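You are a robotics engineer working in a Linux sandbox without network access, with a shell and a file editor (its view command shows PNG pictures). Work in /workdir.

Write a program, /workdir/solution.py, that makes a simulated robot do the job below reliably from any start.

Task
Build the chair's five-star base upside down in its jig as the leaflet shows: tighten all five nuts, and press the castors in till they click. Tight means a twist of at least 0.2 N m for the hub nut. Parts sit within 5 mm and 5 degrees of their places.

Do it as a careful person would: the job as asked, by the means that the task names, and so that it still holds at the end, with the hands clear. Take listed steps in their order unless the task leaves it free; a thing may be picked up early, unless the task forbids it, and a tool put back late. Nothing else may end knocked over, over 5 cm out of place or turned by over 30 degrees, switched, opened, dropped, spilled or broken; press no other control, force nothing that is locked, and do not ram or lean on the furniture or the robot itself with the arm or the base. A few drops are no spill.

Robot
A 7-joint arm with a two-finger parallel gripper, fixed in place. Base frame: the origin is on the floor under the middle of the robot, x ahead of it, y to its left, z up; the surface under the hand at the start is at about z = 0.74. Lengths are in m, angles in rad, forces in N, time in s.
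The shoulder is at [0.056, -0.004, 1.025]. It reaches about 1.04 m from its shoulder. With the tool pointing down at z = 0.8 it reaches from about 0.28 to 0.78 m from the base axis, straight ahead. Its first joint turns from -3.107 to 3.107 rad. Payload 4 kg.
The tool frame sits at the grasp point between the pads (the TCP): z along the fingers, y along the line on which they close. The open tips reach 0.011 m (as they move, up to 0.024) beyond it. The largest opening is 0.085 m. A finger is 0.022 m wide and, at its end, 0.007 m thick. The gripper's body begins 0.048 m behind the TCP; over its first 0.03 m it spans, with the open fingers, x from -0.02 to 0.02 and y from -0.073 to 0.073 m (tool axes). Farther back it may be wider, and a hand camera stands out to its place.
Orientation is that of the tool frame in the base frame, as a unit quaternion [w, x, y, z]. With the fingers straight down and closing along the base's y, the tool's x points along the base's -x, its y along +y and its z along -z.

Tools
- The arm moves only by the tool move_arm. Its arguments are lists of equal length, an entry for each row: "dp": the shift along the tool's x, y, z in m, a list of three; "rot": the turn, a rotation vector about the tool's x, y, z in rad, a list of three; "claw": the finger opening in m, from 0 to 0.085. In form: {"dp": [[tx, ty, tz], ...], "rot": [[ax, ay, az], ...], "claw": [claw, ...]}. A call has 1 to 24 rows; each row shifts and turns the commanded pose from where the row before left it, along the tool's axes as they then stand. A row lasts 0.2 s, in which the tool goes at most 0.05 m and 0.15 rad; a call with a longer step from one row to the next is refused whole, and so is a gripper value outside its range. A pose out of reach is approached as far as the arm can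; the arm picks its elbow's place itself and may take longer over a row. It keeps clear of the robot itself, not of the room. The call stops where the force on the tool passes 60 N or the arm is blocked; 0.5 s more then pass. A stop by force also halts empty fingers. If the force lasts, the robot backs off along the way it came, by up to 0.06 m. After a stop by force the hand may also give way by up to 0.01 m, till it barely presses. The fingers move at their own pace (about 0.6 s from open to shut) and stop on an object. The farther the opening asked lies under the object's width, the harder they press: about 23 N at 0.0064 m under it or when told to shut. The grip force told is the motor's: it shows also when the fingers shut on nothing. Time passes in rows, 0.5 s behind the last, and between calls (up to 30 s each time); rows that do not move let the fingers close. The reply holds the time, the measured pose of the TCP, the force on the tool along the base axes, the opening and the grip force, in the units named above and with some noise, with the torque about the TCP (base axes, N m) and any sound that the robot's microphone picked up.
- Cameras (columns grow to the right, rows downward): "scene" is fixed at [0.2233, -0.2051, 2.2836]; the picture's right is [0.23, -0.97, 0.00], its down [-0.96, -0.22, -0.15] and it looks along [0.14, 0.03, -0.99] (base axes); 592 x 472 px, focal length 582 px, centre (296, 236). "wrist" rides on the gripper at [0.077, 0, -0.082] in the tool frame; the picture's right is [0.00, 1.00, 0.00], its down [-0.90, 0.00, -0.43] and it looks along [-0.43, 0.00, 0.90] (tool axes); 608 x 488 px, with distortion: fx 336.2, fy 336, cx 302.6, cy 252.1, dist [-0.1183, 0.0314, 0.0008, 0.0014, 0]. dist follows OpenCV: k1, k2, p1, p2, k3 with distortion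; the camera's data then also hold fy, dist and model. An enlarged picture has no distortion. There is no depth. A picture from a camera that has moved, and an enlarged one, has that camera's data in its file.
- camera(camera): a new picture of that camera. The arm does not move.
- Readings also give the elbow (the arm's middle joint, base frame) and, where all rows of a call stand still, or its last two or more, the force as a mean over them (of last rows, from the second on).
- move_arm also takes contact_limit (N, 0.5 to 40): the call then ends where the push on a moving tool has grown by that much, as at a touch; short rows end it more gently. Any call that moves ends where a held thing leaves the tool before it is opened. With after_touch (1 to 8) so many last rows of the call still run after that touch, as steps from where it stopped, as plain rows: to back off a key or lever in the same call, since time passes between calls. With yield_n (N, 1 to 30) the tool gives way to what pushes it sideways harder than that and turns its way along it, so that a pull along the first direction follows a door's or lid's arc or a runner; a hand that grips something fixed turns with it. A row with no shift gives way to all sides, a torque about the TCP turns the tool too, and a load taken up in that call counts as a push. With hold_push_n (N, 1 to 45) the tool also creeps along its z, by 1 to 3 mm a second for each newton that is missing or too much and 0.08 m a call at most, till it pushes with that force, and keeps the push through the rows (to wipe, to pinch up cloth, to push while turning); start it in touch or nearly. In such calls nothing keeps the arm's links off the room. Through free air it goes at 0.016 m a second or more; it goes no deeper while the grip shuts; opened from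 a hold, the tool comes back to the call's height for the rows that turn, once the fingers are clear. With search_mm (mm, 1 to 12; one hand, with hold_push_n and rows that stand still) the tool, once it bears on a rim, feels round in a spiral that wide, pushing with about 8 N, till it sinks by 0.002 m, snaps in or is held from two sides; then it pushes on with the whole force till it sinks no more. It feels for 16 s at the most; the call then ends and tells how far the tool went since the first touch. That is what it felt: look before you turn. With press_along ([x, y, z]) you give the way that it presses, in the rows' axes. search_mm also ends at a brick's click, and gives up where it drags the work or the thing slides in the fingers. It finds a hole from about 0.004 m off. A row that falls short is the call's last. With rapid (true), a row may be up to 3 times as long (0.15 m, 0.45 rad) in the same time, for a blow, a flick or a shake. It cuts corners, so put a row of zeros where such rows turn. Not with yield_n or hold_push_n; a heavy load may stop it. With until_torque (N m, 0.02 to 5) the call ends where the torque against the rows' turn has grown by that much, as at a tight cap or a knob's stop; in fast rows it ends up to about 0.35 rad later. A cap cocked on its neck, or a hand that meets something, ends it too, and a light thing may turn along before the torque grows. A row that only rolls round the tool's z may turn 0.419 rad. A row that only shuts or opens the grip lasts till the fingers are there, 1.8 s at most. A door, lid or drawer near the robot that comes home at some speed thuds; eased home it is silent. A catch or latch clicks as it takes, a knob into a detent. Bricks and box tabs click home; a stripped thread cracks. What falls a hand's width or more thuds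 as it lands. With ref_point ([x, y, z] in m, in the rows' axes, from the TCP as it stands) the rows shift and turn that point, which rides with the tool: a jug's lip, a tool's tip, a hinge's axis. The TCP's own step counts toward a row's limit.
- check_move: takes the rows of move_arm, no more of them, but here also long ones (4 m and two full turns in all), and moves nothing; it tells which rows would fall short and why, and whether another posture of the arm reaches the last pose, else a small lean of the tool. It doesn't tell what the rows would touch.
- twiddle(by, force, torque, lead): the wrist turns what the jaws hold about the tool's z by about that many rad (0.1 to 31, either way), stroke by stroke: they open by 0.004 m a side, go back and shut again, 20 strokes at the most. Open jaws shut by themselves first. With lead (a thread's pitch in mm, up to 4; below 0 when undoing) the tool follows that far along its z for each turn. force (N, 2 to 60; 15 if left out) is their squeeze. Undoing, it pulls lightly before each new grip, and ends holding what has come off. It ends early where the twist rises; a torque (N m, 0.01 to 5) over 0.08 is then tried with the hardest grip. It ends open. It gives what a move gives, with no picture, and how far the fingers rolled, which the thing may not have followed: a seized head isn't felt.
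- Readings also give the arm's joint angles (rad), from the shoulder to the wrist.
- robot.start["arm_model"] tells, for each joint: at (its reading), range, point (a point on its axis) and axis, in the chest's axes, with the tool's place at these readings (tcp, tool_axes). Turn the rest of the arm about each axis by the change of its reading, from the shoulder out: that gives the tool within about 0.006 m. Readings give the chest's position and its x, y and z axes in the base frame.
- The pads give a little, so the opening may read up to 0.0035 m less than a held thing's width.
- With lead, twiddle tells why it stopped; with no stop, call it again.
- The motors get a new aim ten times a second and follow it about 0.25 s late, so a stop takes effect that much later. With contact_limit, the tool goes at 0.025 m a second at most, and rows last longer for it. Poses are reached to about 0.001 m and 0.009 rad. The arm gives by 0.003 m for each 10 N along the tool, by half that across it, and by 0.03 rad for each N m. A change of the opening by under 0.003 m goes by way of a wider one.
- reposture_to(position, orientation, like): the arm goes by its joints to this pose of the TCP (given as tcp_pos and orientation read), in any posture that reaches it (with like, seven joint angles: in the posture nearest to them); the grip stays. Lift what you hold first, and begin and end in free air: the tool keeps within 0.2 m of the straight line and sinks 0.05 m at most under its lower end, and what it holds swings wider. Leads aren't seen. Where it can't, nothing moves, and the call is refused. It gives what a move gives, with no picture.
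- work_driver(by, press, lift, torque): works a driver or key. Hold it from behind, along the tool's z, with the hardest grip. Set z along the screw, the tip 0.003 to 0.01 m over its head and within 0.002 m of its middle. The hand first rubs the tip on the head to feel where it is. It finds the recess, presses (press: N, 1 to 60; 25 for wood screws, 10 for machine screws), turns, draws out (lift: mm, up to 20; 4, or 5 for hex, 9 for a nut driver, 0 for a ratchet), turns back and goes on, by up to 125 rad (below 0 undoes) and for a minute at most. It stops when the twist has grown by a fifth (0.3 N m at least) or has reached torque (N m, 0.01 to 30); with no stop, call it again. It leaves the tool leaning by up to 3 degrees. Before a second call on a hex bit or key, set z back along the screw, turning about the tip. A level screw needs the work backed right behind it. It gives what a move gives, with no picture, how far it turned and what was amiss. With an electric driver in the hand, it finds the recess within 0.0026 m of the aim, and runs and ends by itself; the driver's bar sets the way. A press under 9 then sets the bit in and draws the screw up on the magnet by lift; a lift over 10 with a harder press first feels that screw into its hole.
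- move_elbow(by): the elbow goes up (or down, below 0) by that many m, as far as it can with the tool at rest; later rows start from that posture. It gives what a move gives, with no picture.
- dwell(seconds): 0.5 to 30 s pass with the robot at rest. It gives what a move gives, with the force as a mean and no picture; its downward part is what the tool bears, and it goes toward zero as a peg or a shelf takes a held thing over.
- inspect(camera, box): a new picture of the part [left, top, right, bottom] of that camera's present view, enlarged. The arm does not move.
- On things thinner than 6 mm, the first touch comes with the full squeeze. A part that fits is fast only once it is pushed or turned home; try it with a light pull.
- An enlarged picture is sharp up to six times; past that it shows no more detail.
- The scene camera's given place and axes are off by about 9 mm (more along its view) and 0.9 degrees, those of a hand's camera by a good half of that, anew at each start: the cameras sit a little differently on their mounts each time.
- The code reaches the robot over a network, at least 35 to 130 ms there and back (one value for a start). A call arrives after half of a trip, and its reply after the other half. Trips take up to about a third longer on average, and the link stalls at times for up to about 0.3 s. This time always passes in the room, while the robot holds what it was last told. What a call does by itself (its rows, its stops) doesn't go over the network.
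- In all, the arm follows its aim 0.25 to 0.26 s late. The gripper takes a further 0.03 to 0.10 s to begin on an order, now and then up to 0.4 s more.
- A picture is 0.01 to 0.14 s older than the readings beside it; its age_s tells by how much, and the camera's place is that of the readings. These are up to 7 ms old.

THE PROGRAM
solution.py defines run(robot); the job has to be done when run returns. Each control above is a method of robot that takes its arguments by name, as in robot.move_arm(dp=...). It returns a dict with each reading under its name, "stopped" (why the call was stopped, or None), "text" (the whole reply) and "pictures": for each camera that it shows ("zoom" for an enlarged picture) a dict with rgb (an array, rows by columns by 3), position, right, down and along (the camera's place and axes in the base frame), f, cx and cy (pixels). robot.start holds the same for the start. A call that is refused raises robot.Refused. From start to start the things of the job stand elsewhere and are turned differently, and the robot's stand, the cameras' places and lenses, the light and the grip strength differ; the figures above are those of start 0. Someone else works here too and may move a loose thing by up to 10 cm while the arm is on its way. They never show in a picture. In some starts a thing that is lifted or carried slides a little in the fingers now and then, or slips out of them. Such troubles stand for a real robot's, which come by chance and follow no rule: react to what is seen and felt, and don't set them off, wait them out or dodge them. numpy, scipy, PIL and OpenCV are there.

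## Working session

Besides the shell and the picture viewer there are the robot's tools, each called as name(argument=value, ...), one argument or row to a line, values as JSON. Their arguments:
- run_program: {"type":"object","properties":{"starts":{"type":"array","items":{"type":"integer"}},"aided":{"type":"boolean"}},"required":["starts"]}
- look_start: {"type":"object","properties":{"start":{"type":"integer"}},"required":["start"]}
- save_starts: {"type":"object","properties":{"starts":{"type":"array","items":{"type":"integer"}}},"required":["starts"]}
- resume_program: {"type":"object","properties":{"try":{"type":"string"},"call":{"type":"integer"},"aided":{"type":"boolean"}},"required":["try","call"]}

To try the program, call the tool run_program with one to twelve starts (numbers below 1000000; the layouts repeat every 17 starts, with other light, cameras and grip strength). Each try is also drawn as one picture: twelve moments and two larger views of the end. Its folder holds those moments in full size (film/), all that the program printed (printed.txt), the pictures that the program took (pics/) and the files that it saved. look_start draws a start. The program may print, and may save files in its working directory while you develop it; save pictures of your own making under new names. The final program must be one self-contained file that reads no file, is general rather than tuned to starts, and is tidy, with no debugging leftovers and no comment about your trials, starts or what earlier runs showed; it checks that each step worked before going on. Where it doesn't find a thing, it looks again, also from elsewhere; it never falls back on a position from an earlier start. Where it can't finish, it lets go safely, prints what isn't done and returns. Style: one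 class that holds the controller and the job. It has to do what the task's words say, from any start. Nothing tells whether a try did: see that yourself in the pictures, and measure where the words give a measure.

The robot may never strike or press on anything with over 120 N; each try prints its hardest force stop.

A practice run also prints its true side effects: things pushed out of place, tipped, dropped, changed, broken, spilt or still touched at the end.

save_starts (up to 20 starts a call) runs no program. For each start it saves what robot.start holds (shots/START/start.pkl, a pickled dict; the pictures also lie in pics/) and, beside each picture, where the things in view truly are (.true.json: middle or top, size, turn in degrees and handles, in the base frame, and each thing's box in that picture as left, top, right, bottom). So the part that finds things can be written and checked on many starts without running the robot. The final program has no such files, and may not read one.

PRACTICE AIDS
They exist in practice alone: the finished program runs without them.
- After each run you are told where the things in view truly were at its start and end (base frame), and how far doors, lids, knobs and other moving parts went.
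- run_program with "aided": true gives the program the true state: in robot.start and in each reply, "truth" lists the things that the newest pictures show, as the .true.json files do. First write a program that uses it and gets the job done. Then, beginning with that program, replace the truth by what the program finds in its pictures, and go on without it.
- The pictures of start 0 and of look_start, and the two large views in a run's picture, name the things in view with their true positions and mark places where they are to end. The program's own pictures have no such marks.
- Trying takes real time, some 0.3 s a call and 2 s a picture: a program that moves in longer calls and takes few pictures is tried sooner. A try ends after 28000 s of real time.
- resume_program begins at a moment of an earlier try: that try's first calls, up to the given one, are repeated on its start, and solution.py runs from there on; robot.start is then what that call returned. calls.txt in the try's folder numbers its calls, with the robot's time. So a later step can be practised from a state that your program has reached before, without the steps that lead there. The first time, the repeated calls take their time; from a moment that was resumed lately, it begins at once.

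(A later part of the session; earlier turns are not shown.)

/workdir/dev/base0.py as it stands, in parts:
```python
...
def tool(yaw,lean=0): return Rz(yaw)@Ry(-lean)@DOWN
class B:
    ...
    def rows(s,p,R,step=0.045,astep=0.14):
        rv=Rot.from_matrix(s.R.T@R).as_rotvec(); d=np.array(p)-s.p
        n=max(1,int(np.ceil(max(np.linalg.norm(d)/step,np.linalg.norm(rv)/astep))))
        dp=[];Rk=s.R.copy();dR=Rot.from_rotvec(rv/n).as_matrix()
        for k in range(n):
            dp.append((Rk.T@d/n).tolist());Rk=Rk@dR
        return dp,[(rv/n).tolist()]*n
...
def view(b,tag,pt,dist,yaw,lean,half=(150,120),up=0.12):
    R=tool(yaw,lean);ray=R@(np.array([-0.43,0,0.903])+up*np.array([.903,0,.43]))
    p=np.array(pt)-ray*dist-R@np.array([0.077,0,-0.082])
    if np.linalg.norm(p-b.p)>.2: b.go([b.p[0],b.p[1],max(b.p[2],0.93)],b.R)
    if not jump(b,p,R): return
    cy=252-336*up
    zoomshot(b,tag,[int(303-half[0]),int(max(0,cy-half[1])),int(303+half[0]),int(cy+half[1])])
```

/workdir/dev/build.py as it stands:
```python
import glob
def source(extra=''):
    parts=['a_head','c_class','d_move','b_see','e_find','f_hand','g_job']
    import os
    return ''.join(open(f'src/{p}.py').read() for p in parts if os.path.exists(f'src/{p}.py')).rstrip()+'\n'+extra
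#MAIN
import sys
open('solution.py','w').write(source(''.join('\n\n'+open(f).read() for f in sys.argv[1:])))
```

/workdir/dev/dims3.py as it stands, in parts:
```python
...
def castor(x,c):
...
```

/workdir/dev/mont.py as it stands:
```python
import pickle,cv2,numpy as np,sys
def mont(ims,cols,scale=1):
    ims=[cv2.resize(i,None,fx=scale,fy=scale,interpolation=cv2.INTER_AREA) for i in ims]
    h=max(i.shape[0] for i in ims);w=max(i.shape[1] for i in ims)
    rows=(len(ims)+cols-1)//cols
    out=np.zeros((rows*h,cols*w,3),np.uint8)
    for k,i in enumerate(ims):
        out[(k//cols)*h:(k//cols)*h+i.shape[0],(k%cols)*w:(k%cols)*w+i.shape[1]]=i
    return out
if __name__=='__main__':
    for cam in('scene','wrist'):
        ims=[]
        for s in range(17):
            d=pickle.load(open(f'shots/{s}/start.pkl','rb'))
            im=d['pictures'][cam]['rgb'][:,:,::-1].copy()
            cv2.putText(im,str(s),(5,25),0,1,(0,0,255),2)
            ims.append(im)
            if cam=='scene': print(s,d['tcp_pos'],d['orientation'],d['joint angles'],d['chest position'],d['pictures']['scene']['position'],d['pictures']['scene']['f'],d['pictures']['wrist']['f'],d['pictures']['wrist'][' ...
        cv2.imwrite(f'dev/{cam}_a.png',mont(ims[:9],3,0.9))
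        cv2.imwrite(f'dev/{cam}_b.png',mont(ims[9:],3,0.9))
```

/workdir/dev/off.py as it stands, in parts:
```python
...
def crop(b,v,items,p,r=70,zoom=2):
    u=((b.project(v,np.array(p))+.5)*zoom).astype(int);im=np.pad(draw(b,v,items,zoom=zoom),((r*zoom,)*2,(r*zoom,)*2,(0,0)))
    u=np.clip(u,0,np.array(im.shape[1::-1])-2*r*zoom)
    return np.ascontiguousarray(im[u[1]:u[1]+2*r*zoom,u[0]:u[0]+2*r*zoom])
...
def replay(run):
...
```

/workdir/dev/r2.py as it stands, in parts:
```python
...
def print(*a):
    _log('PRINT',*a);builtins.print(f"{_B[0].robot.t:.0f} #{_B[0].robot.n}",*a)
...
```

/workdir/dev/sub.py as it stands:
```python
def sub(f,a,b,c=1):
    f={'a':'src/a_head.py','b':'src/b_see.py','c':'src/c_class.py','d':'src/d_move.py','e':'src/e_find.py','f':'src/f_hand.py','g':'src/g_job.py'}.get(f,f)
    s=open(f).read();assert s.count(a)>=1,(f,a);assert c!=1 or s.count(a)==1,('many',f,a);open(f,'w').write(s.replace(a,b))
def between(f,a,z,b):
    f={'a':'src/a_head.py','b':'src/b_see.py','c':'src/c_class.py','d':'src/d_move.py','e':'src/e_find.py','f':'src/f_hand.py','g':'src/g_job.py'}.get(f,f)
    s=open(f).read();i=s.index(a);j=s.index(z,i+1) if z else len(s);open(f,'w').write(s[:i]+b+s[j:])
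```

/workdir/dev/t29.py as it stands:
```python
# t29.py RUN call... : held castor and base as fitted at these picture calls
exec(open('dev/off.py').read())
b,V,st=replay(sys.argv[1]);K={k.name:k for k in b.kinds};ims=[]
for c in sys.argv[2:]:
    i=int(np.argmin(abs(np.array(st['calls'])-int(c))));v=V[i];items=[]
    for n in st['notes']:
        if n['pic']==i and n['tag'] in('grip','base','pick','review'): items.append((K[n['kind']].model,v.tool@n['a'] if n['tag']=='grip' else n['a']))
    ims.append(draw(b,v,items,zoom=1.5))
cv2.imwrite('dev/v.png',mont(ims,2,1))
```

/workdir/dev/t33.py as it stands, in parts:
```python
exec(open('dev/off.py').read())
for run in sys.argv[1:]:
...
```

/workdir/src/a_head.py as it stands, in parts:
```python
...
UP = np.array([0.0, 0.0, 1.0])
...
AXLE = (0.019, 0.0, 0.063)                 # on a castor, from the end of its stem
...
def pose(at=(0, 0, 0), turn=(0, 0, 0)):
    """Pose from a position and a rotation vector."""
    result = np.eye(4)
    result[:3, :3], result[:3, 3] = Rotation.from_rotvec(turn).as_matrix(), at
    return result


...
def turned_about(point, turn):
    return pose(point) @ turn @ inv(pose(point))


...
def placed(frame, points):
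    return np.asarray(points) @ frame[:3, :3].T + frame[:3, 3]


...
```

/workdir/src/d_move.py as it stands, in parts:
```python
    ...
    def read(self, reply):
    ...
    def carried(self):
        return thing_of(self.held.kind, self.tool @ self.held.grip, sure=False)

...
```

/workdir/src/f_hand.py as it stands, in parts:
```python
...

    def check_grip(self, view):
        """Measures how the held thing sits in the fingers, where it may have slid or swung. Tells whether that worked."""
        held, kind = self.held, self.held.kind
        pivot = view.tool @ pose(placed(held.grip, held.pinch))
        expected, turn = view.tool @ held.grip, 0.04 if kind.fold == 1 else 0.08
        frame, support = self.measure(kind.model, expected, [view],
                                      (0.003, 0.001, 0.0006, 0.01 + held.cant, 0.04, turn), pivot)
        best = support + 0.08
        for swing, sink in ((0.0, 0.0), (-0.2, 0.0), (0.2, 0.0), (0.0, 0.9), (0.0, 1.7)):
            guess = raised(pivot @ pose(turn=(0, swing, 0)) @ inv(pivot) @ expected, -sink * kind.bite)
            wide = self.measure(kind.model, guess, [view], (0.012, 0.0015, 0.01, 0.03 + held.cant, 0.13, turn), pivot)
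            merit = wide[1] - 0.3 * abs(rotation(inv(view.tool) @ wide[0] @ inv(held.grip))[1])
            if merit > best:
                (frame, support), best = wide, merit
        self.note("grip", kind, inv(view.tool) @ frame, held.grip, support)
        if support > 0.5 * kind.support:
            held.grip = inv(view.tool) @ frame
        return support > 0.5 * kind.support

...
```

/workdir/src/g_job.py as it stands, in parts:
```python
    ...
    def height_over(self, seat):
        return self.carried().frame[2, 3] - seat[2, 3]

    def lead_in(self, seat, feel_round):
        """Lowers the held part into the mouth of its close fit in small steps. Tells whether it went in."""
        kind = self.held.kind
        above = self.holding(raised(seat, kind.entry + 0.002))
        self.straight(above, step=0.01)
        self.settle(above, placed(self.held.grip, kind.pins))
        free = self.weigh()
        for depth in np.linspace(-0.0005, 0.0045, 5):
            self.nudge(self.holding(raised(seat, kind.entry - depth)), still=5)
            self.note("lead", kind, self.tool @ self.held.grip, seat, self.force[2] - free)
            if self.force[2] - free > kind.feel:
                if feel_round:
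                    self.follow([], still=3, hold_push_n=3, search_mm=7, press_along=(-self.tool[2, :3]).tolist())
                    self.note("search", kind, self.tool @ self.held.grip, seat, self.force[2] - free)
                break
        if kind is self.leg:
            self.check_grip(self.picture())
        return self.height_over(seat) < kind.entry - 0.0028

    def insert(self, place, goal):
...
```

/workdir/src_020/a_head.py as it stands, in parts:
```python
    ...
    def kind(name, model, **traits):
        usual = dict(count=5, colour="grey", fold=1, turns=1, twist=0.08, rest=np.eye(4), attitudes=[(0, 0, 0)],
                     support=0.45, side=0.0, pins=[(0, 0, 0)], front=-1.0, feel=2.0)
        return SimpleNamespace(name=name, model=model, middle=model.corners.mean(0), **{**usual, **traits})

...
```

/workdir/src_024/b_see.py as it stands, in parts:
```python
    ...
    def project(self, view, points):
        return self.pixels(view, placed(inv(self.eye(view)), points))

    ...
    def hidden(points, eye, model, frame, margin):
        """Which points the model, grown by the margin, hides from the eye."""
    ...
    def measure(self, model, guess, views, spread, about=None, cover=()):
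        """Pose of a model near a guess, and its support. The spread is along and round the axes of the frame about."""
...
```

```bash
cd /workdir; awk '$1>=2120 && $1<=2440' runs/031_start24/log.txt | grep -v " base " | sed 's/  */ /g; s/r \[[^]]*\]//' | cut -c1-150; echo; awk '$1>=2000 && $1<=2110' runs/031_start27/log.txt | grep -v " base " | sed 's/  */ /g; s/r \[[^]]*\]//' | cut -c1-150
```

```text
 2122.2 #839 grip castor d [19.1 0.8 17.9]  0.57 w 0.0482 
 2135.1 #851 lead castor d [-0.2 0.8 21. ]  0.11 w 0.0482 
 2136.9 #852 lead castor d [-0.6 0.1 21.8]  0.04 w 0.0482 
 2138.6 #853 lead castor d [-0.5 -1. 19.2]  -0.08 w 0.0482 
 2140.4 #854 lead castor d [ 0.4 -0.5 18.1]  -0.16 w 0.0482 
 2142.2 #855 lead castor d [-0.3 0.8 17.6]  -0.02 w 0.0482 
 2145.0 #857 click castor d [1.6 1.1 4.7]  -1.4 w 0.0482 
 2146.2 #858 click castor d [ 1. -0. 3.1]  -1.37 w 0.0482 
 2147.4 #859 click castor d [ 1.5 -0.2 1.9]  -0.47 w 0.0482 
 2148.6 #860 click castor d [ 2. -0.8 0.6]  -0.64 w 0.0482 
 2149.8 #861 click castor d [ 2.1 -0.6 0.5]  -0.19 w 0.0482 
 2151.0 #862 click castor d [ 2.6 -0.6 0.1]  -0.35 w 0.0482 
 2152.2 #863 click castor d [ 2.5 -1.2 -1.5]  1.04 w 0.0482 
 2153.4 #864 click castor d [ 2.8 -1.9 -3.1]  1.34 w 0.0482 
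 2154.6 #865 click castor d [ 2.9 -2.3 -3.4]  1.53 w 0.0482 
 2155.7 #866 click castor d [ 3.3 -2.3 -4.1]  2.51 w 0.0482 
 2156.9 #867 click castor d [ 3.4 -3.2 -6. ]  1.88 w 0.0482 
 2158.1 #868 click castor d [ 3.4 -3.2 -6.5]  3.52 w 0.0482 
 2159.3 #869 click castor d [ 3.4 -3.1 -6.5]  4.13 w 0.0482 
 2160.5 #870 click castor d [ 3.2 -2.6 -6.8]  5.47 w 0.0482 
 2183.9 #887 PRINT castor: the castor did not click in
 2187.6 #889 grip castor d [ 0.2 -0.1 -0.2]  0.59 w 0.0482 
 2226.7 #914 locate castor d [ 49.6 -29.1 -21.2]  0.76 w 0.0852 at [0.467 0.229 0.757] tilt 54 yaw 150 att 0 TRUTH None None None
 2262.9 #918 pick castor d [-0. 0.2 -0. ]  0.86 w 0.0664 
 2262.9 #918 PLAN castor at [0.467 0.229 0.757] att 0 cost 0.06 place 1 pinch [0.019 0. 0.063] lean 0.42 -> att 0 at [0.486 0.123 0.821] lean 0.52
 2277.5 #930 grip castor d [-0.3 0.8 0.4]  0.71 w 0.0524 
 2287.2 #938 lead castor d [ 0.4 -0.2 22.9]  -0.15 w 0.0524 
 2289.0 #939 lead castor d [-0.3 -0.1 21.3]  -0.1 w 0.0524 
 2290.8 #940 lead castor d [ 0.2 -0.2 18.9]  -0.45 w 0.0524 
 2292.6 #941 lead castor d [ 0.1 -0.1 18.3]  0.09 w 0.0524 
 2294.4 #942 lead castor d [-0.1 -0.2 17.4]  0.32 w 0.0524 
 2297.2 #944 click castor d [ 0.1 -0.1 6.3]  -1.7 w 0.0524 
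 2298.4 #945 click castor d [ 0. -0.1 4.1]  -1.2 w 0.0524 
 2299.5 #946 click castor d [0.9 0. 2.6]  -1.25 w 0.0524 
 2300.7 #947 click castor d [0.8 0.1 2.9]  -1.06 w 0.0524 
 2301.9 #948 click castor d [0.6 0.1 2. ]  0.41 w 0.0524 
 2303.1 #949 click castor d [ 0.3 -0.1 1.7]  2.12 w 0.0524 
 2304.3 #950 move_arm: heard snap stopped None F [1.9, 1.6, 2.1] at [0.4862, 0.1211, 0.8457] q [0.07, 0.688, 0.197, 1.745, -0.703, 1.068, -0.702]
 2304.3 #950 click castor d [ 0.7 -0.6 1.3]  3.21 w 0.0524 
 2315.9 #957 review castor d [ 0.8 -0.3 1. ]  0.78 w 0.0668 
 2327.3 #960 pick castor d [-0.2 0.1 0. ]  0.73 w 0.0668 
 2327.3 #960 PLAN castor at [ 0.329 -0.367 0.792] att 0 cost 0.02 place 2 pinch [0.019 0. 0.063] lean 0.18 -> att 0 at [ 0.287 -0.151 0.821] lean 0.23
 2347.8 #974 grip castor d [ 9.2 1. 26.6]  0.6 w 0.0485 
 2355.9 #980 lead castor d [ 0.1 -0.3 22. ]  -0.16 w 0.0485 
 2357.7 #981 lead castor d [ 0.4 0.6 20.6]  0.04 w 0.0485 
 2359.5 #982 lead castor d [ 0.5 -0.3 19.2]  -0.06 w 0.0485 
 2361.3 #983 lead castor d [ 0.2 -0.1 17.7]  -0.13 w 0.0485 
 2363.1 #984 lead castor d [-0. -0.1 17.7]  -0.03 w 0.0485 
 2365.6 #986 move_arm: heard None stopped stopped in row 3: the force on the tool changed by as much as was asked; the commanded pose now lies on the 
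 2368.2 #988 move_arm: heard None stopped stopped in row 4: the force on the tool changed by as much as was asked; the commanded pose now lies on the 
 2370.6 #990 move_arm: heard None stopped stopped in row 3: the force on the tool changed by as much as was asked; the commanded pose now lies on the 
 2371.8 #991 click castor d [-0.2 0.5 15.5]  -0.12 w 0.0485 
 2373.0 #992 click castor d [-0.1 0.5 15.6]  2.42 w 0.0485 
 2374.2 #993 click castor d [ 0.1 0.6 15.5]  5.35 w 0.0485 
 2375.4 #994 click castor d [ 0.2 0.4 15.4]  8.13 w 0.0485 
 2376.6 #995 click castor d [ 0.1 0.4 15.2]  10.78 w 0.0485 
 2377.8 #996 click castor d [ 0.1 0.3 15.1]  12.97 w 0.0485 
 2378.9 #997 click castor d [-0.2 0.3 14.8]  15.63 w 0.0485 
 2380.1 #998 click castor d [-0.7 0.5 14.2]  20.94 w 0.0485 
 2380.1 #998 PRINT castor: the castor did not click in
 2385.1 #1000 grip castor d [ 2.7 0.2 -0.9]  0.62 w 0.0485 
 2426.7 #1028 locate castor d [ 28.6 -50.8 -21.1]  0.77 w 0.0852 at [0.357 0.166 0.756] tilt 54 yaw 121 att 0 TRUTH None None None

 2006.3 #761 grip castor d [12.1 0.1 -5.7]  0.78 w 0.0526 
 2016.1 #768 lead castor d [ 1.2 0.2 25.1]  2.9 w 0.0526 
 2023.5 #769 SEARCH t: 2023.5 | tcp_pos: [0.8064, 0.0215, 0.8586] | orientation: [0.276, -0.298, 0.905, 0.125] | force: [0.3, 0.7, 0.4] | mean force: 
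 2023.5 #769 move_arm: heard None stopped stopped in row 3: it sank and bears again, or is held from two sides; the commanded pose is now the measured
 2023.5 #769 search castor d [ 7.4 13. 5.7]  -8.08 w 0.0526 
 2025.6 #770 click castor d [-0.2 -0.3 5.7]  -0.04 w 0.0526 
 2026.8 #771 click castor d [ 0. -0.1 5.7]  -0.95 w 0.0526 
 2027.9 #772 click castor d [ 1.1 -0.7 5.9]  1.39 w 0.0526 
 2029.1 #773 click castor d [ 0. -1. 5.9]  3.14 w 0.0526 
 2030.3 #774 click castor d [ 0.1 -1. 5.8]  4.31 w 0.0526 
 2031.5 #775 click castor d [ 0.2 -1.1 5.8]  6.39 w 0.0526 
 2032.7 #776 click castor d [ 0.2 -1.1 5.8]  7.8 w 0.0526 
 2033.8 #777 click castor d [ 0.1 -1. 5.8]  8.97 w 0.0526 
 2035.0 #778 click castor d [ 0.3 -1. 5.8]  10.29 w 0.0526 
 2036.2 #779 click castor d [ 0.6 -1.2 5.7]  11.34 w 0.0526 
 2037.4 #780 click castor d [ 1. -1.3 5.7]  13.34 w 0.0526 
 2038.5 #781 click castor d [ 1.1 -1.3 5.6]  15.43 w 0.0526 
 2039.7 #782 click castor d [ 1.6 -1.3 5.6]  16.13 w 0.0526 
 2040.9 #783 click castor d [ 1.7 -1.4 5.5]  17.16 w 0.0526 
 2060.1 #797 PRINT castor: the castor did not click in
 2065.4 #799 grip castor d [-0.9 1.4 0.5]  0.12 w 0.0526 
 2067.2 #800 move_arm: heard None stopped stopped in row 4: the force on the tool changed by as much as was asked; the commanded pose now lies on the 
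 2069.4 #802 move_arm: heard None stopped stopped in row 2: the force on the tool changed by as much as was asked; the commanded pose now lies on the 
 2071.6 #804 move_arm: heard None stopped stopped in row 2: the force on the tool changed by as much as was asked; the commanded pose now lies on the 
 2102.8 #821 locate castor d [ 50.9 -28.9 -21.2]  0.73 w 0.0852 at [0.699 0.114 0.756] tilt 54 yaw 151 att 0 TRUTH None None None
```

```bash
cd /workdir; export OMP_NUM_THREADS=1 OPENBLAS_NUM_THREADS=1; python3 dev/t29.py 031_start24 839 974; cp dev/v.png dev/v1.png; python3 dev/t29.py 031_start27 761 799; python3 -c "
import cv2,numpy as np
cv2.imwrite('dev/v.png',cv2.resize(np.vstack([cv2.imread('dev/v1.png'),cv2.imread('dev/v.png')]),None,fx=.75,fy=.75,interpolation=cv2.INTER_AREA))"; awk '$1>=1960 && $1<=2010' runs/031_start27/log.txt | sed 's/  */ /g' | cut -c1-190;  awk '$1>=2090 && $1<=2125' runs/031_start24/log.txt | sed 's/  */ /g' | cut -c1-190; awk '$1>=2345 && $1<=2350' runs/031_start24/log.txt | sed 's/  */ /g' | cut -c1-190
```

```text
 1969.0 #736 base leg d [0.6 1.5 0. ] r [ 0. 0. -0.01] 0.65 w 0.0662 
 1969.0 #736 review castor d [-0.5 -0. 0.4] r [-0.002 -0.009 -0.006] 0.79 w 0.0662 
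 1978.0 #739 pick castor d [ 0.2 -0. -0. ] r [-0. 0. 0.004] 0.73 w 0.0662 
 1978.0 #739 PLAN castor at [ 0.33 -0.524 0.792] att 0 cost 0.10 place 0 pinch [0.019 0. 0.063] lean 0.24 -> att 0 at [0.807 0.018 0.821] lean 0.29
 2006.3 #761 grip castor d [12.1 0.1 -5.7] r [-0.003 0.211 0.01 ] 0.78 w 0.0526 
 2006.3 #761 base leg d [-0.9 -0.5 0. ] r [0. 0. 0.007] 0.77 w 0.0526 
 2090.1 #819 click castor d [0.6 0.6 1.8] r [-0.002 0.003 -0.005] 3.23 w 0.0524 
 2091.2 #820 move_arm: heard snap stopped None F [-0.9, 1.4, 3.4] at [0.4866, -0.4215, 0.8499] q [-0.681, 0.808, -0.014, 1.311, 0.272, 0.962, 1.772]
 2091.2 #820 click castor d [0.5 0.5 1. ] r [ 0. -0.004 -0.007] 3.91 w 0.0524 
 2102.7 #827 base leg d [-0.5 -0.8 0. ] r [0. 0. 0.001] 0.78 w 0.0668 
 2102.7 #827 review castor d [0.2 0.2 1.2] r [-0.003 -0.01 -0.01 ] 0.74 w 0.0668 
 2106.0 #829 pick castor d [-0.3 0.2 0. ] r [-0. 0. 0.004] 0.75 w 0.0668 
 2106.0 #829 PLAN castor at [ 0.329 -0.445 0.792] att 0 cost 0.10 place 1 pinch [0.019 0. 0.063] lean 0.18 -> att 0 at [0.485 0.123 0.821] lean 0.23
 2122.2 #839 grip castor d [19.1 0.8 17.9] r [-0.001 0.129 0.003] 0.57 w 0.0482 
 2122.2 #839 base leg d [-0.2 -0.6 0. ] r [ 0. 0. -0.002] 0.6 w 0.0482 
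 2347.8 #974 grip castor d [ 9.2 1. 26.6] r [-0.01 0.044 -0.007] 0.6 w 0.0485 
 2347.8 #974 base leg d [-0. -0.2 0. ] r [0. 0. 0.002] 0.62 w 0.0485 
```

View /workdir/dev/v.png

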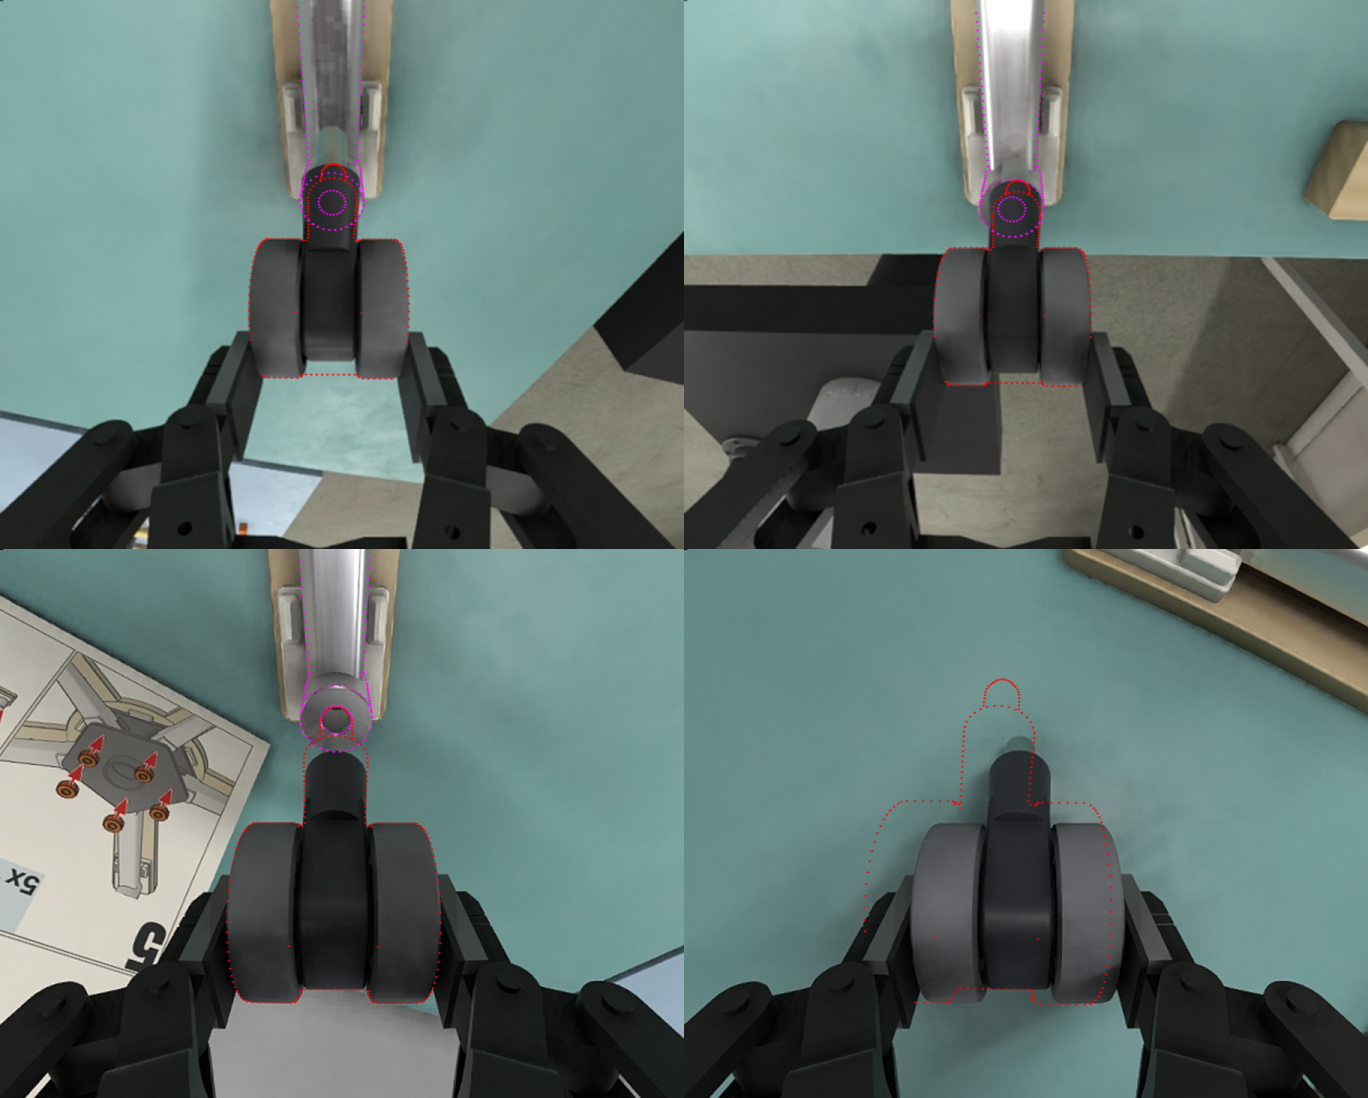

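```bash
cd /workdir; export OMP_NUM_THREADS=1 OPENBLAS_NUM_THREADS=1
cat > dev/t34.py <<'E'
exec(open('dev/off.py').read())
ims=[];rows=[]
A=np.linspace(-.8,.8,81)
for run in sys.argv[1:]:
    b,V,st=replay(run);out=[];N=st['notes']
    for i,n in enumerate(N):
        if n['tag']=='grip' and n['kind']=='castor' and i+1<len(N) and N[i+1]['tag']=='base':
            v=V[n['pic']];frame=v.tool@n['a']
            frames=np.array([frame@turned_about(AXLE,pose(turn=(0,a,0))) for a in A])
            spots=b.project(v,(frames@(-.0098,0,.022,1))[:,:3]).astype(np.float32)
            br=cv2.remap(v.image,spots[None],None,cv2.INTER_LINEAR)[0].sum(1)
            g=np.gradient(np.log(br+24));k=g.argmax()
            second=np.where(abs(A-A[k])>.09,g,0).max()
            out.append(f"{A[k]:.2f}({g[k]:.2f}/{second:.2f})")
            rows.append(br)
            if abs(A[k])>.05: ims.append(crop(b,v,[(b.castor.model,frame),(b.castor.model,frames[k])],placed(frame,(0,0,.03)),r=90,zoom=2))
    print(run,*out)
if ims: cv2.imwrite('dev/v.png',mont(ims,5,1))
E
python3 dev/t34.py $(cd runs; ls -d 029_* 031_* 027_start9 027_start10)
```

```text
027_start10 -0.02(0.19/0.02) -0.80(0.61/0.25) -0.08(0.07/0.05) -0.70(0.31/0.27) -0.02(0.24/0.01)
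027_start9 -0.02(0.11/0.02) -0.28(0.25/0.03) -0.28(0.20/0.04) -0.26(0.21/0.02) -0.16(0.17/0.01) -0.16(0.18/0.01) -0.18(0.17/0.01) -0.18(0.18/0.01) -0.18(0.18/0.01) -0.18(0.16/0.01) -0.20(0.17/0.01) -0.20(0.16/0.02) -0.20(0.15/0.02) -0.20(0.16/0.02) -0.06(0.10/0.01) 0.28(0.27/0.08) 0.30(0.24/0.05) 0.30(0.24/0.05) 0.30(0.26/0.08) 0.30(0.27/0.07) 0.30(0.25/0.05) 0.30(0.28/0.06) 0.30(0.28/0.06) 0.30(0.26/0.06) 0.30(0.26/0.06) 0.30(0.28/0.07) 0.30(0.28/0.07) 0.30(0.27/0.07) -0.02(0.23/0.02) -0.34(0.24/0.08)
029_start11 -0.02(0.22/0.01) -0.76(0.23/0.20) -0.68(0.32/0.24) -0.70(0.35/0.19) -0.02(0.27/0.10)
029_start12 -0.02(0.22/0.01) -0.02(0.31/0.30) -0.70(0.43/0.30) -0.02(0.35/0.26) -0.02(0.34/0.15)
029_start13 -0.02(0.14/0.02) -0.80(0.41/0.22) -0.72(0.29/0.18) 0.04(0.12/0.01) 0.26(0.24/0.08) -0.02(0.25/0.10)
029_start14 -0.02(0.17/0.01) -0.02(0.27/0.11) -0.72(0.33/0.25) -0.66(0.44/0.30) -0.02(0.34/0.09)
029_start15 -0.02(0.15/0.01) -0.02(0.29/0.05) -0.76(0.35/0.18) -0.74(0.40/0.26) -0.02(0.29/0.10)
029_start16 0.16(0.24/0.05) -0.02(0.19/0.01) -0.02(0.27/0.01) -0.76(0.35/0.20) -0.02(0.29/0.10)
029_start17 -0.02(0.17/0.01) -0.76(0.40/0.24) -0.68(0.32/0.21) -0.68(0.35/0.24) -0.02(0.24/0.16)
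029_start18 -0.02(0.15/0.01) -0.02(0.21/0.01) -0.74(0.31/0.22) -0.74(0.30/0.24) -0.02(0.25/0.12)
029_start19 -0.02(0.26/0.22) -0.02(0.25/0.23) -0.64(0.47/0.32) -0.66(0.36/0.26) -0.02(0.30/0.09)
029_start20 -0.02(0.19/0.01) -0.74(0.33/0.29) -0.68(0.33/0.23) -0.66(0.40/0.27) -0.02(0.30/0.17)
031_start21 -0.02(0.29/0.02) -0.02(0.24/0.22) -0.02(0.33/0.31) -0.68(0.31/0.24) -0.02(0.32/0.12)
031_start22 -0.04(0.11/0.02) -0.80(0.28/0.21) -0.74(0.33/0.18) -0.72(0.27/0.22) -0.02(0.23/0.08)
031_start23 -0.80(0.31/0.23) -0.02(0.27/0.14) -0.72(0.34/0.21) -0.72(0.38/0.28) -0.02(0.31/0.08)
031_start24 -0.02(0.17/0.01) -0.78(0.32/0.23) -0.72(0.34/0.23) 0.32(0.08/0.03) -0.04(0.14/0.03) 0.22(0.17/0.13) -0.04(0.17/0.02)
031_start25 -0.02(0.22/0.01) -0.74(0.32/0.27) -0.72(0.34/0.24) -0.02(0.29/0.08) 0.02(0.63/0.44)
031_start26 -0.02(0.14/0.01) -0.02(0.25/0.24) -0.70(0.37/0.20) -0.68(0.33/0.27) -0.02(0.27/0.07)
031_start27 0.16(0.25/0.04) -0.02(0.24/0.01) -0.26(0.34/0.27) 0.00(0.29/0.02) -0.64(0.40/0.29) -0.02(0.35/0.24)
031_start28 -0.02(0.17/0.01) -0.80(0.25/0.19) -0.02(0.24/0.20) -0.70(0.29/0.21) -0.02(0.24/0.11)
031_start29 -0.02(0.17/0.02) -0.80(0.37/0.26) -0.74(0.30/0.23) -0.02(0.29/0.23) -0.02(0.29/0.13)
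031_start30 -0.02(0.15/0.01) -0.74(0.26/0.25) -0.68(0.33/0.21) -0.68(0.33/0.24) -0.02(0.25/0.07)
031_start31 -0.02(0.21/0.04) -0.80(0.42/0.28) -0.72(0.34/0.25) -0.72(0.44/0.29) -0.02(0.32/0.12)
031_start38 -0.80(0.27/0.22) -0.74(0.24/0.23) -0.02(0.32/0.24) -0.64(0.26/0.23) -0.02(0.31/0.16)
```

View /workdir/dev/v.png

```text
read_image /workdir/dev/v.png failed: ret.returncode=1, ret.stderr=b'convert: the picture is 1800x6120 pixels; each side may be at most 4096\n'
```

```bash
cd /workdir; export OMP_NUM_THREADS=1 OPENBLAS_NUM_THREADS=1
sed -i 's/A=np.linspace(-.8,.8,81)/A=np.linspace(-.45,.55,51)/; s/if abs(A\[k\])>.05: ims/if abs(A[k])>.05 and len(ims)<60 and (run!="027_start9" or len(out) in (2,5,15,16,30)): ims/; s/out.append(f"{A\[k\]:.2f}({g\[k\]:.2f}\/{second:.2f})")/out.append(f"{A[k]:.2f}({g[k]:.2f}\/{second:.2f})" if abs(A[k]+.02)>.025 or second>.6*g[k] else ".")/' dev/t34.py; python3 dev/t34.py $(cd runs; ls -d 029_* 031_* 027_start9 027_start10)
```

```text
027_start10 . . -0.07(0.08/0.05) . .
027_start9 . -0.29(0.24/0.03) -0.27(0.19/0.05) -0.27(0.20/0.02) -0.15(0.17/0.00) -0.17(0.17/0.01) -0.19(0.17/0.01) -0.17(0.19/0.00) -0.17(0.17/0.01) -0.17(0.17/0.01) -0.21(0.17/0.01) -0.19(0.15/0.01) -0.19(0.16/0.02) -0.19(0.15/0.01) -0.07(0.10/0.02) 0.29(0.23/0.06) 0.29(0.22/0.06) 0.31(0.26/0.04) 0.31(0.26/0.06) 0.31(0.25/0.05) 0.31(0.26/0.05) 0.31(0.25/0.04) 0.31(0.27/0.04) 0.31(0.28/0.06) 0.31(0.23/0.04) 0.31(0.23/0.05) 0.29(0.24/0.05) 0.31(0.24/0.05) . -0.33(0.24/0.09)
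029_start11 . . . . .
029_start12 . . . . .
029_start13 . . . 0.05(0.13/0.00) 0.25(0.25/0.07) .
029_start14 . . . . .
029_start15 . . . . .
029_start16 0.15(0.26/0.05) . . . .
029_start17 . . . . .
029_start18 . . . . .
029_start19 . . . . .
029_start20 . . . . .
031_start21 . . . . .
031_start22 . . . . .
031_start23 . . . . .
031_start24 . . . 0.33(0.09/0.02) . 0.21(0.17/0.01) .
031_start25 . . -0.01(0.26/0.17) . 0.01(0.66/0.42)
031_start26 . . . . .
031_start27 0.15(0.26/0.08) . -0.25(0.34/0.25) . . .
031_start28 . . . -0.01(0.20/0.16) .
031_start29 . . . . .
031_start30 . . . . .
031_start31 . . . . .
031_start38 . . . . .
```

View /workdir/dev/v.png

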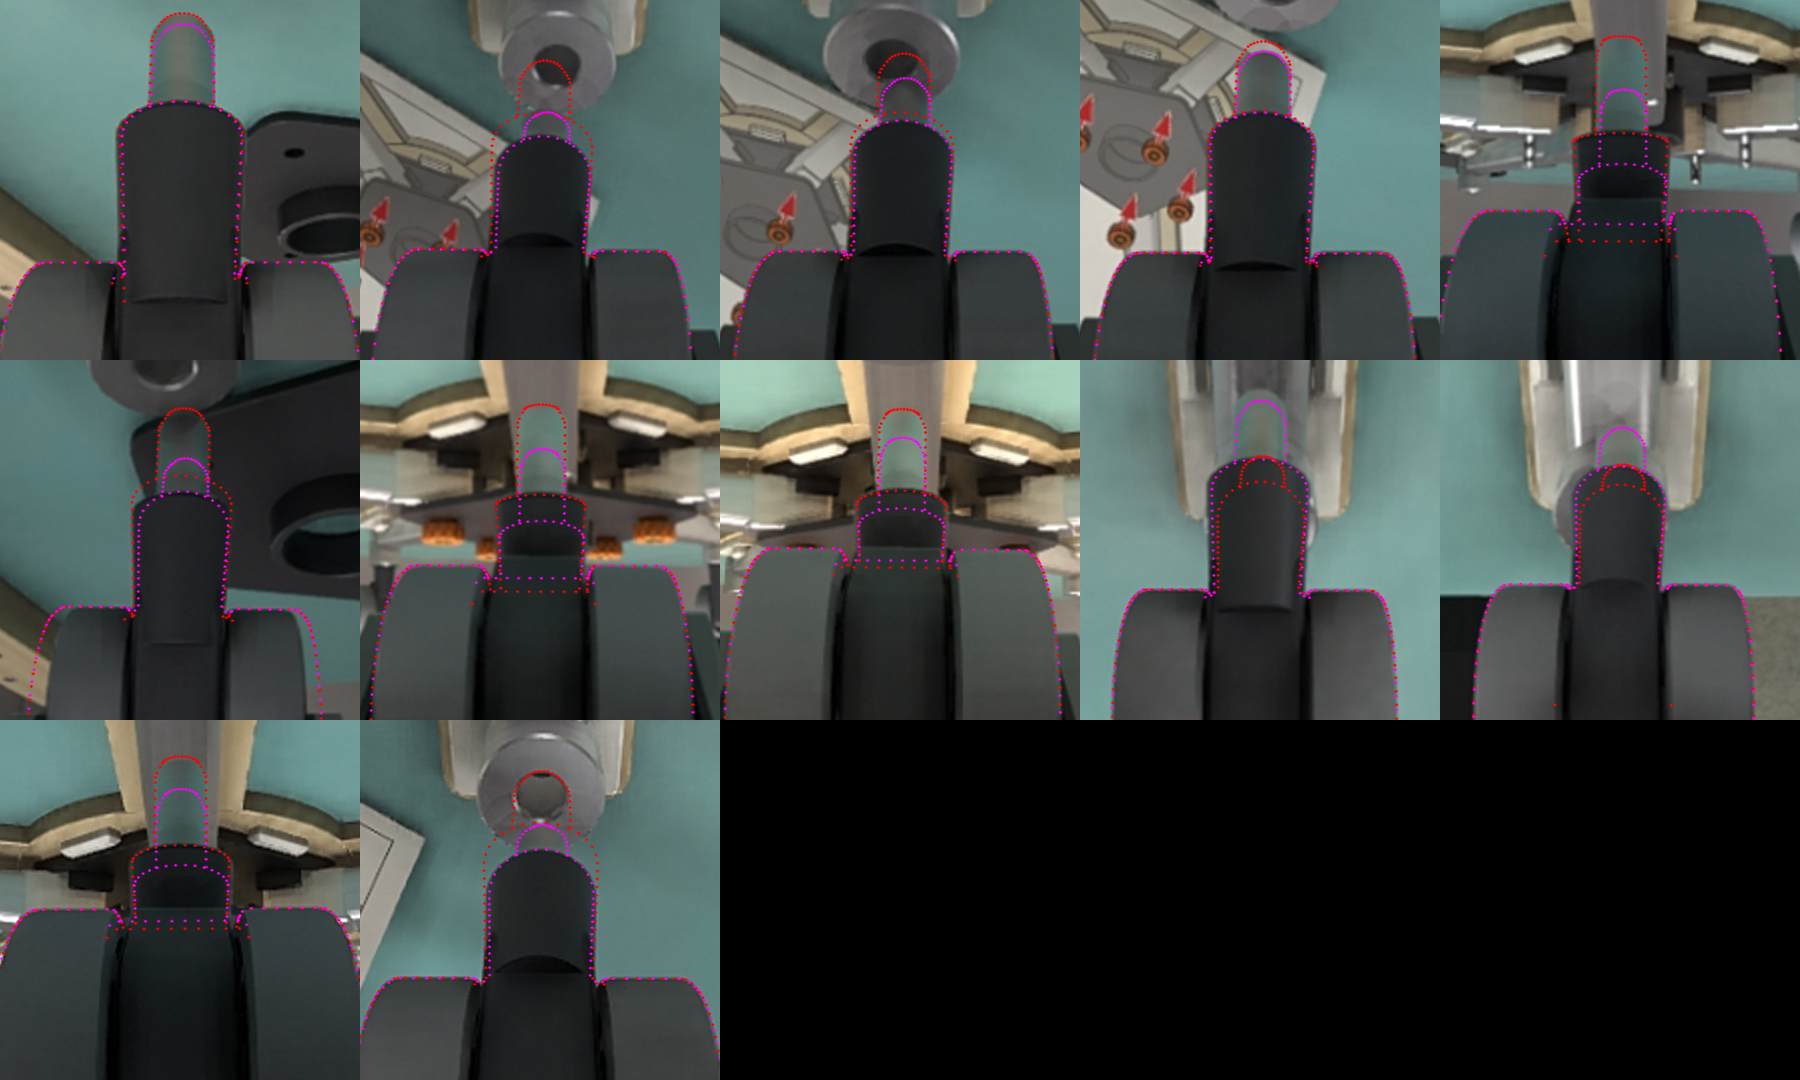

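```bash
cd /workdir; export OMP_NUM_THREADS=1 OPENBLAS_NUM_THREADS=1; cp -r src src_031
python3 - <<'E'
exec(open('dev/sub.py').read())
sub('f',"""    def check_grip(self, view):""",'''    def barrel_swing(self, frame, view):
        """By how much a castor must swing about its axle for its black barrel to end where the view turns bright."""
        eye = self.eye(view)[:3, 3]
        side = placed(inv(frame), eye) * (1, 1, 0)
        probes = 0.01 * side / norm(side) + np.outer((0.0235, 0.0205), UP)
        if self.hidden(placed(frame, probes), eye, self.castor.model, frame, -0.001).any():
            return 0.0
        angles = np.linspace(-0.45, 0.45, 61)
        points = [placed(frame @ turned_about(AXLE, pose(turn=(0, angle, 0))), probes) for angle in angles]
        colours = cv2.remap(view.image, self.project(view, points).astype(np.float32), None, cv2.INTER_LINEAR)
        barrel, beyond = np.log(colours.sum(2) + 24).T
        return angles[np.argmax(beyond - barrel - 0.5 * abs(angles))]

    def check_grip(self, view):''')
sub('f',"""        frame, support = self.measure(kind.model, expected, [view],
                                      (0.003, 0.001, 0.0006, 0.01 + held.cant, 0.04, turn), pivot)
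""","""        narrow = (0.003, 0.001, 0.0006, 0.01 + held.cant, 0.04, turn)
        frame, support = self.measure(kind.model, expected, [view], narrow, pivot)
""")
sub('f',"""                (frame, support), best = wide, merit
""","""                (frame, support), best = wide, merit
        if kind is self.castor and abs(swing := self.barrel_swing(frame, view)) > 0.07:
            guess = frame @ turned_about(AXLE, pose(turn=(0, swing, 0)))
            frame, support = self.measure(kind.model, guess, [view], narrow, pivot)
""")
sub('g',"""        return self.height_over(seat) < kind.entry - 0.0028
""","""        return self.height_over(seat) < kind.entry - 0.0028 and norm((self.carried().frame - seat)[:2, 3]) < 0.009
""")
E
cat > dev/t35.py <<'E'
exec(open('dev/off.py').read())
ims=[]
for run in sys.argv[1:]:
    b,V,st=replay(run);out=[];N=st['notes']
    for i,n in enumerate(N):
        if n['tag']=='grip' and n['kind']=='castor':
            v=V[n['pic']];frame=v.tool@n['a'];a=b.barrel_swing(frame,v);aim=i+1<len(N) and N[i+1]['tag']=='base'
            out.append((f"{a:.2f}" if abs(a)>.031 else '.')+('' if aim else 's'))
            if abs(a)>.07 and (run!="027_start9" or len(out) in (2,5,15,16,17,30,31,32,33)):
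                f2,s=b.measure(b.castor.model,frame@turned_about(AXLE,pose(turn=(0,a,0))),[v],(0.003, 0.001, 0.0006, 0.01, 0.04, .04),v.tool@pose(placed(n['b'],AXLE)))
                ims.append(crop(b,v,[(b.castor.model,frame),(b.castor.model,f2)],placed(frame,(0,0,.03)),r=90,zoom=2));cv2.putText(ims[-1],f"{run} {s:.2f}",(5,350),0,.6,(0,255,255))
    print(run,*out)
if ims: cv2.imwrite('dev/v.png',mont(ims[:30],5,1))
E
python3 dev/t35.py $(cd runs; ls -d 029_* 031_* 027_start9 027_start10)
```

```text
027_start10 . . . . 0.06s .
027_start9 . -0.29 -0.29 -0.27 -0.16 -0.16 -0.20 -0.18 -0.16 -0.16 -0.20 -0.18 -0.18 -0.18 . .s -0.06 -0.06 -0.04 -0.04 -0.04 -0.04 -0.04 -0.04 -0.04 -0.04 -0.04 -0.04 -0.04 . 0.08s -0.32
029_start11 . . . . .
029_start12 . . . . .
029_start13 . . . 0.05 .s -0.06 .
029_start14 . . . . .
029_start15 . . . . .
029_start16 -0.06s -0.04 . . . .
029_start17 . . . . .
029_start18 . . . . .
029_start19 . . . . .
029_start20 . . . . .
031_start21 . . . . .
031_start22 . . . . .
031_start23 . . . . .
031_start24 . . . 0.35 0.36s . 0.21 0.23s .
031_start25 . . . . .
031_start26 . . . . .
031_start27 -0.04 . -0.26 .s . . .
031_start28 . . . . .
031_start29 . . . . .
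031_start30 . . . 0.27 .
031_start31 . . . . .
031_start38 . . . . .
```

View /workdir/dev/v.png

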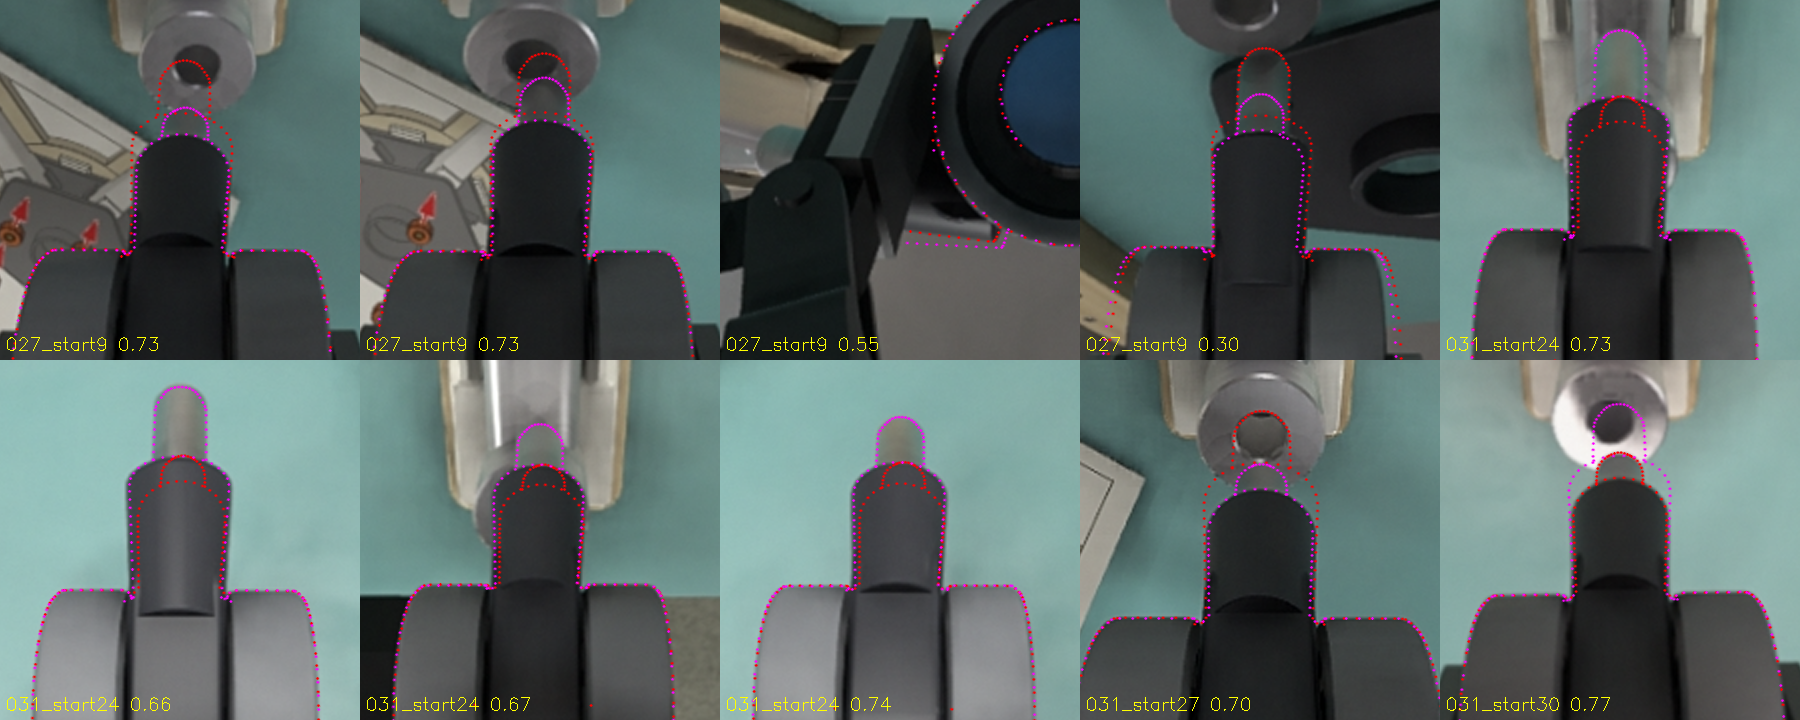

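```bash
cd /workdir; export OMP_NUM_THREADS=1 OPENBLAS_NUM_THREADS=1
python3 - <<'E'
exec(open('dev/sub.py').read())
sub('f',"""        if self.hidden(placed(frame, probes), eye, self.castor.model, frame, -0.001).any():
            return 0.0
""","""        for screen in ((self.castor.model, frame, -0.001), (view.hand, view.tool, 0.003)):
            if self.hidden(placed(frame, probes), eye, *screen).any():
                return 0.0
""")
sub('f',"np.argmax(beyond - barrel - 0.5 * abs(angles))","np.argmax(beyond - 2 * barrel - 0.5 * abs(angles))")
E
cat >> dev/t35.py <<'E'
E
python3 dev/t35.py $(cd runs; ls -d 029_* 031_* 027_start9 027_start10) | grep -v "^[0-9_a-z]*\( \.\)*$"
```

```text
027_start10 . . . . 0.06s .
027_start9 . -0.29 -0.29 -0.29 -0.16 -0.16 -0.20 -0.18 -0.18 -0.16 -0.20 -0.18 -0.18 -0.18 . .s -0.06 -0.06 -0.04 -0.04 -0.04 -0.04 -0.04 -0.04 -0.04 -0.04 -0.04 -0.04 -0.04 . .s -0.32
029_start13 . . . . .s -0.06 .
029_start16 .s -0.04 . . . .
031_start24 . . . 0.41 0.41s . 0.20 0.23s .
031_start27 -0.04 . -0.27 -0.45s . . .
```

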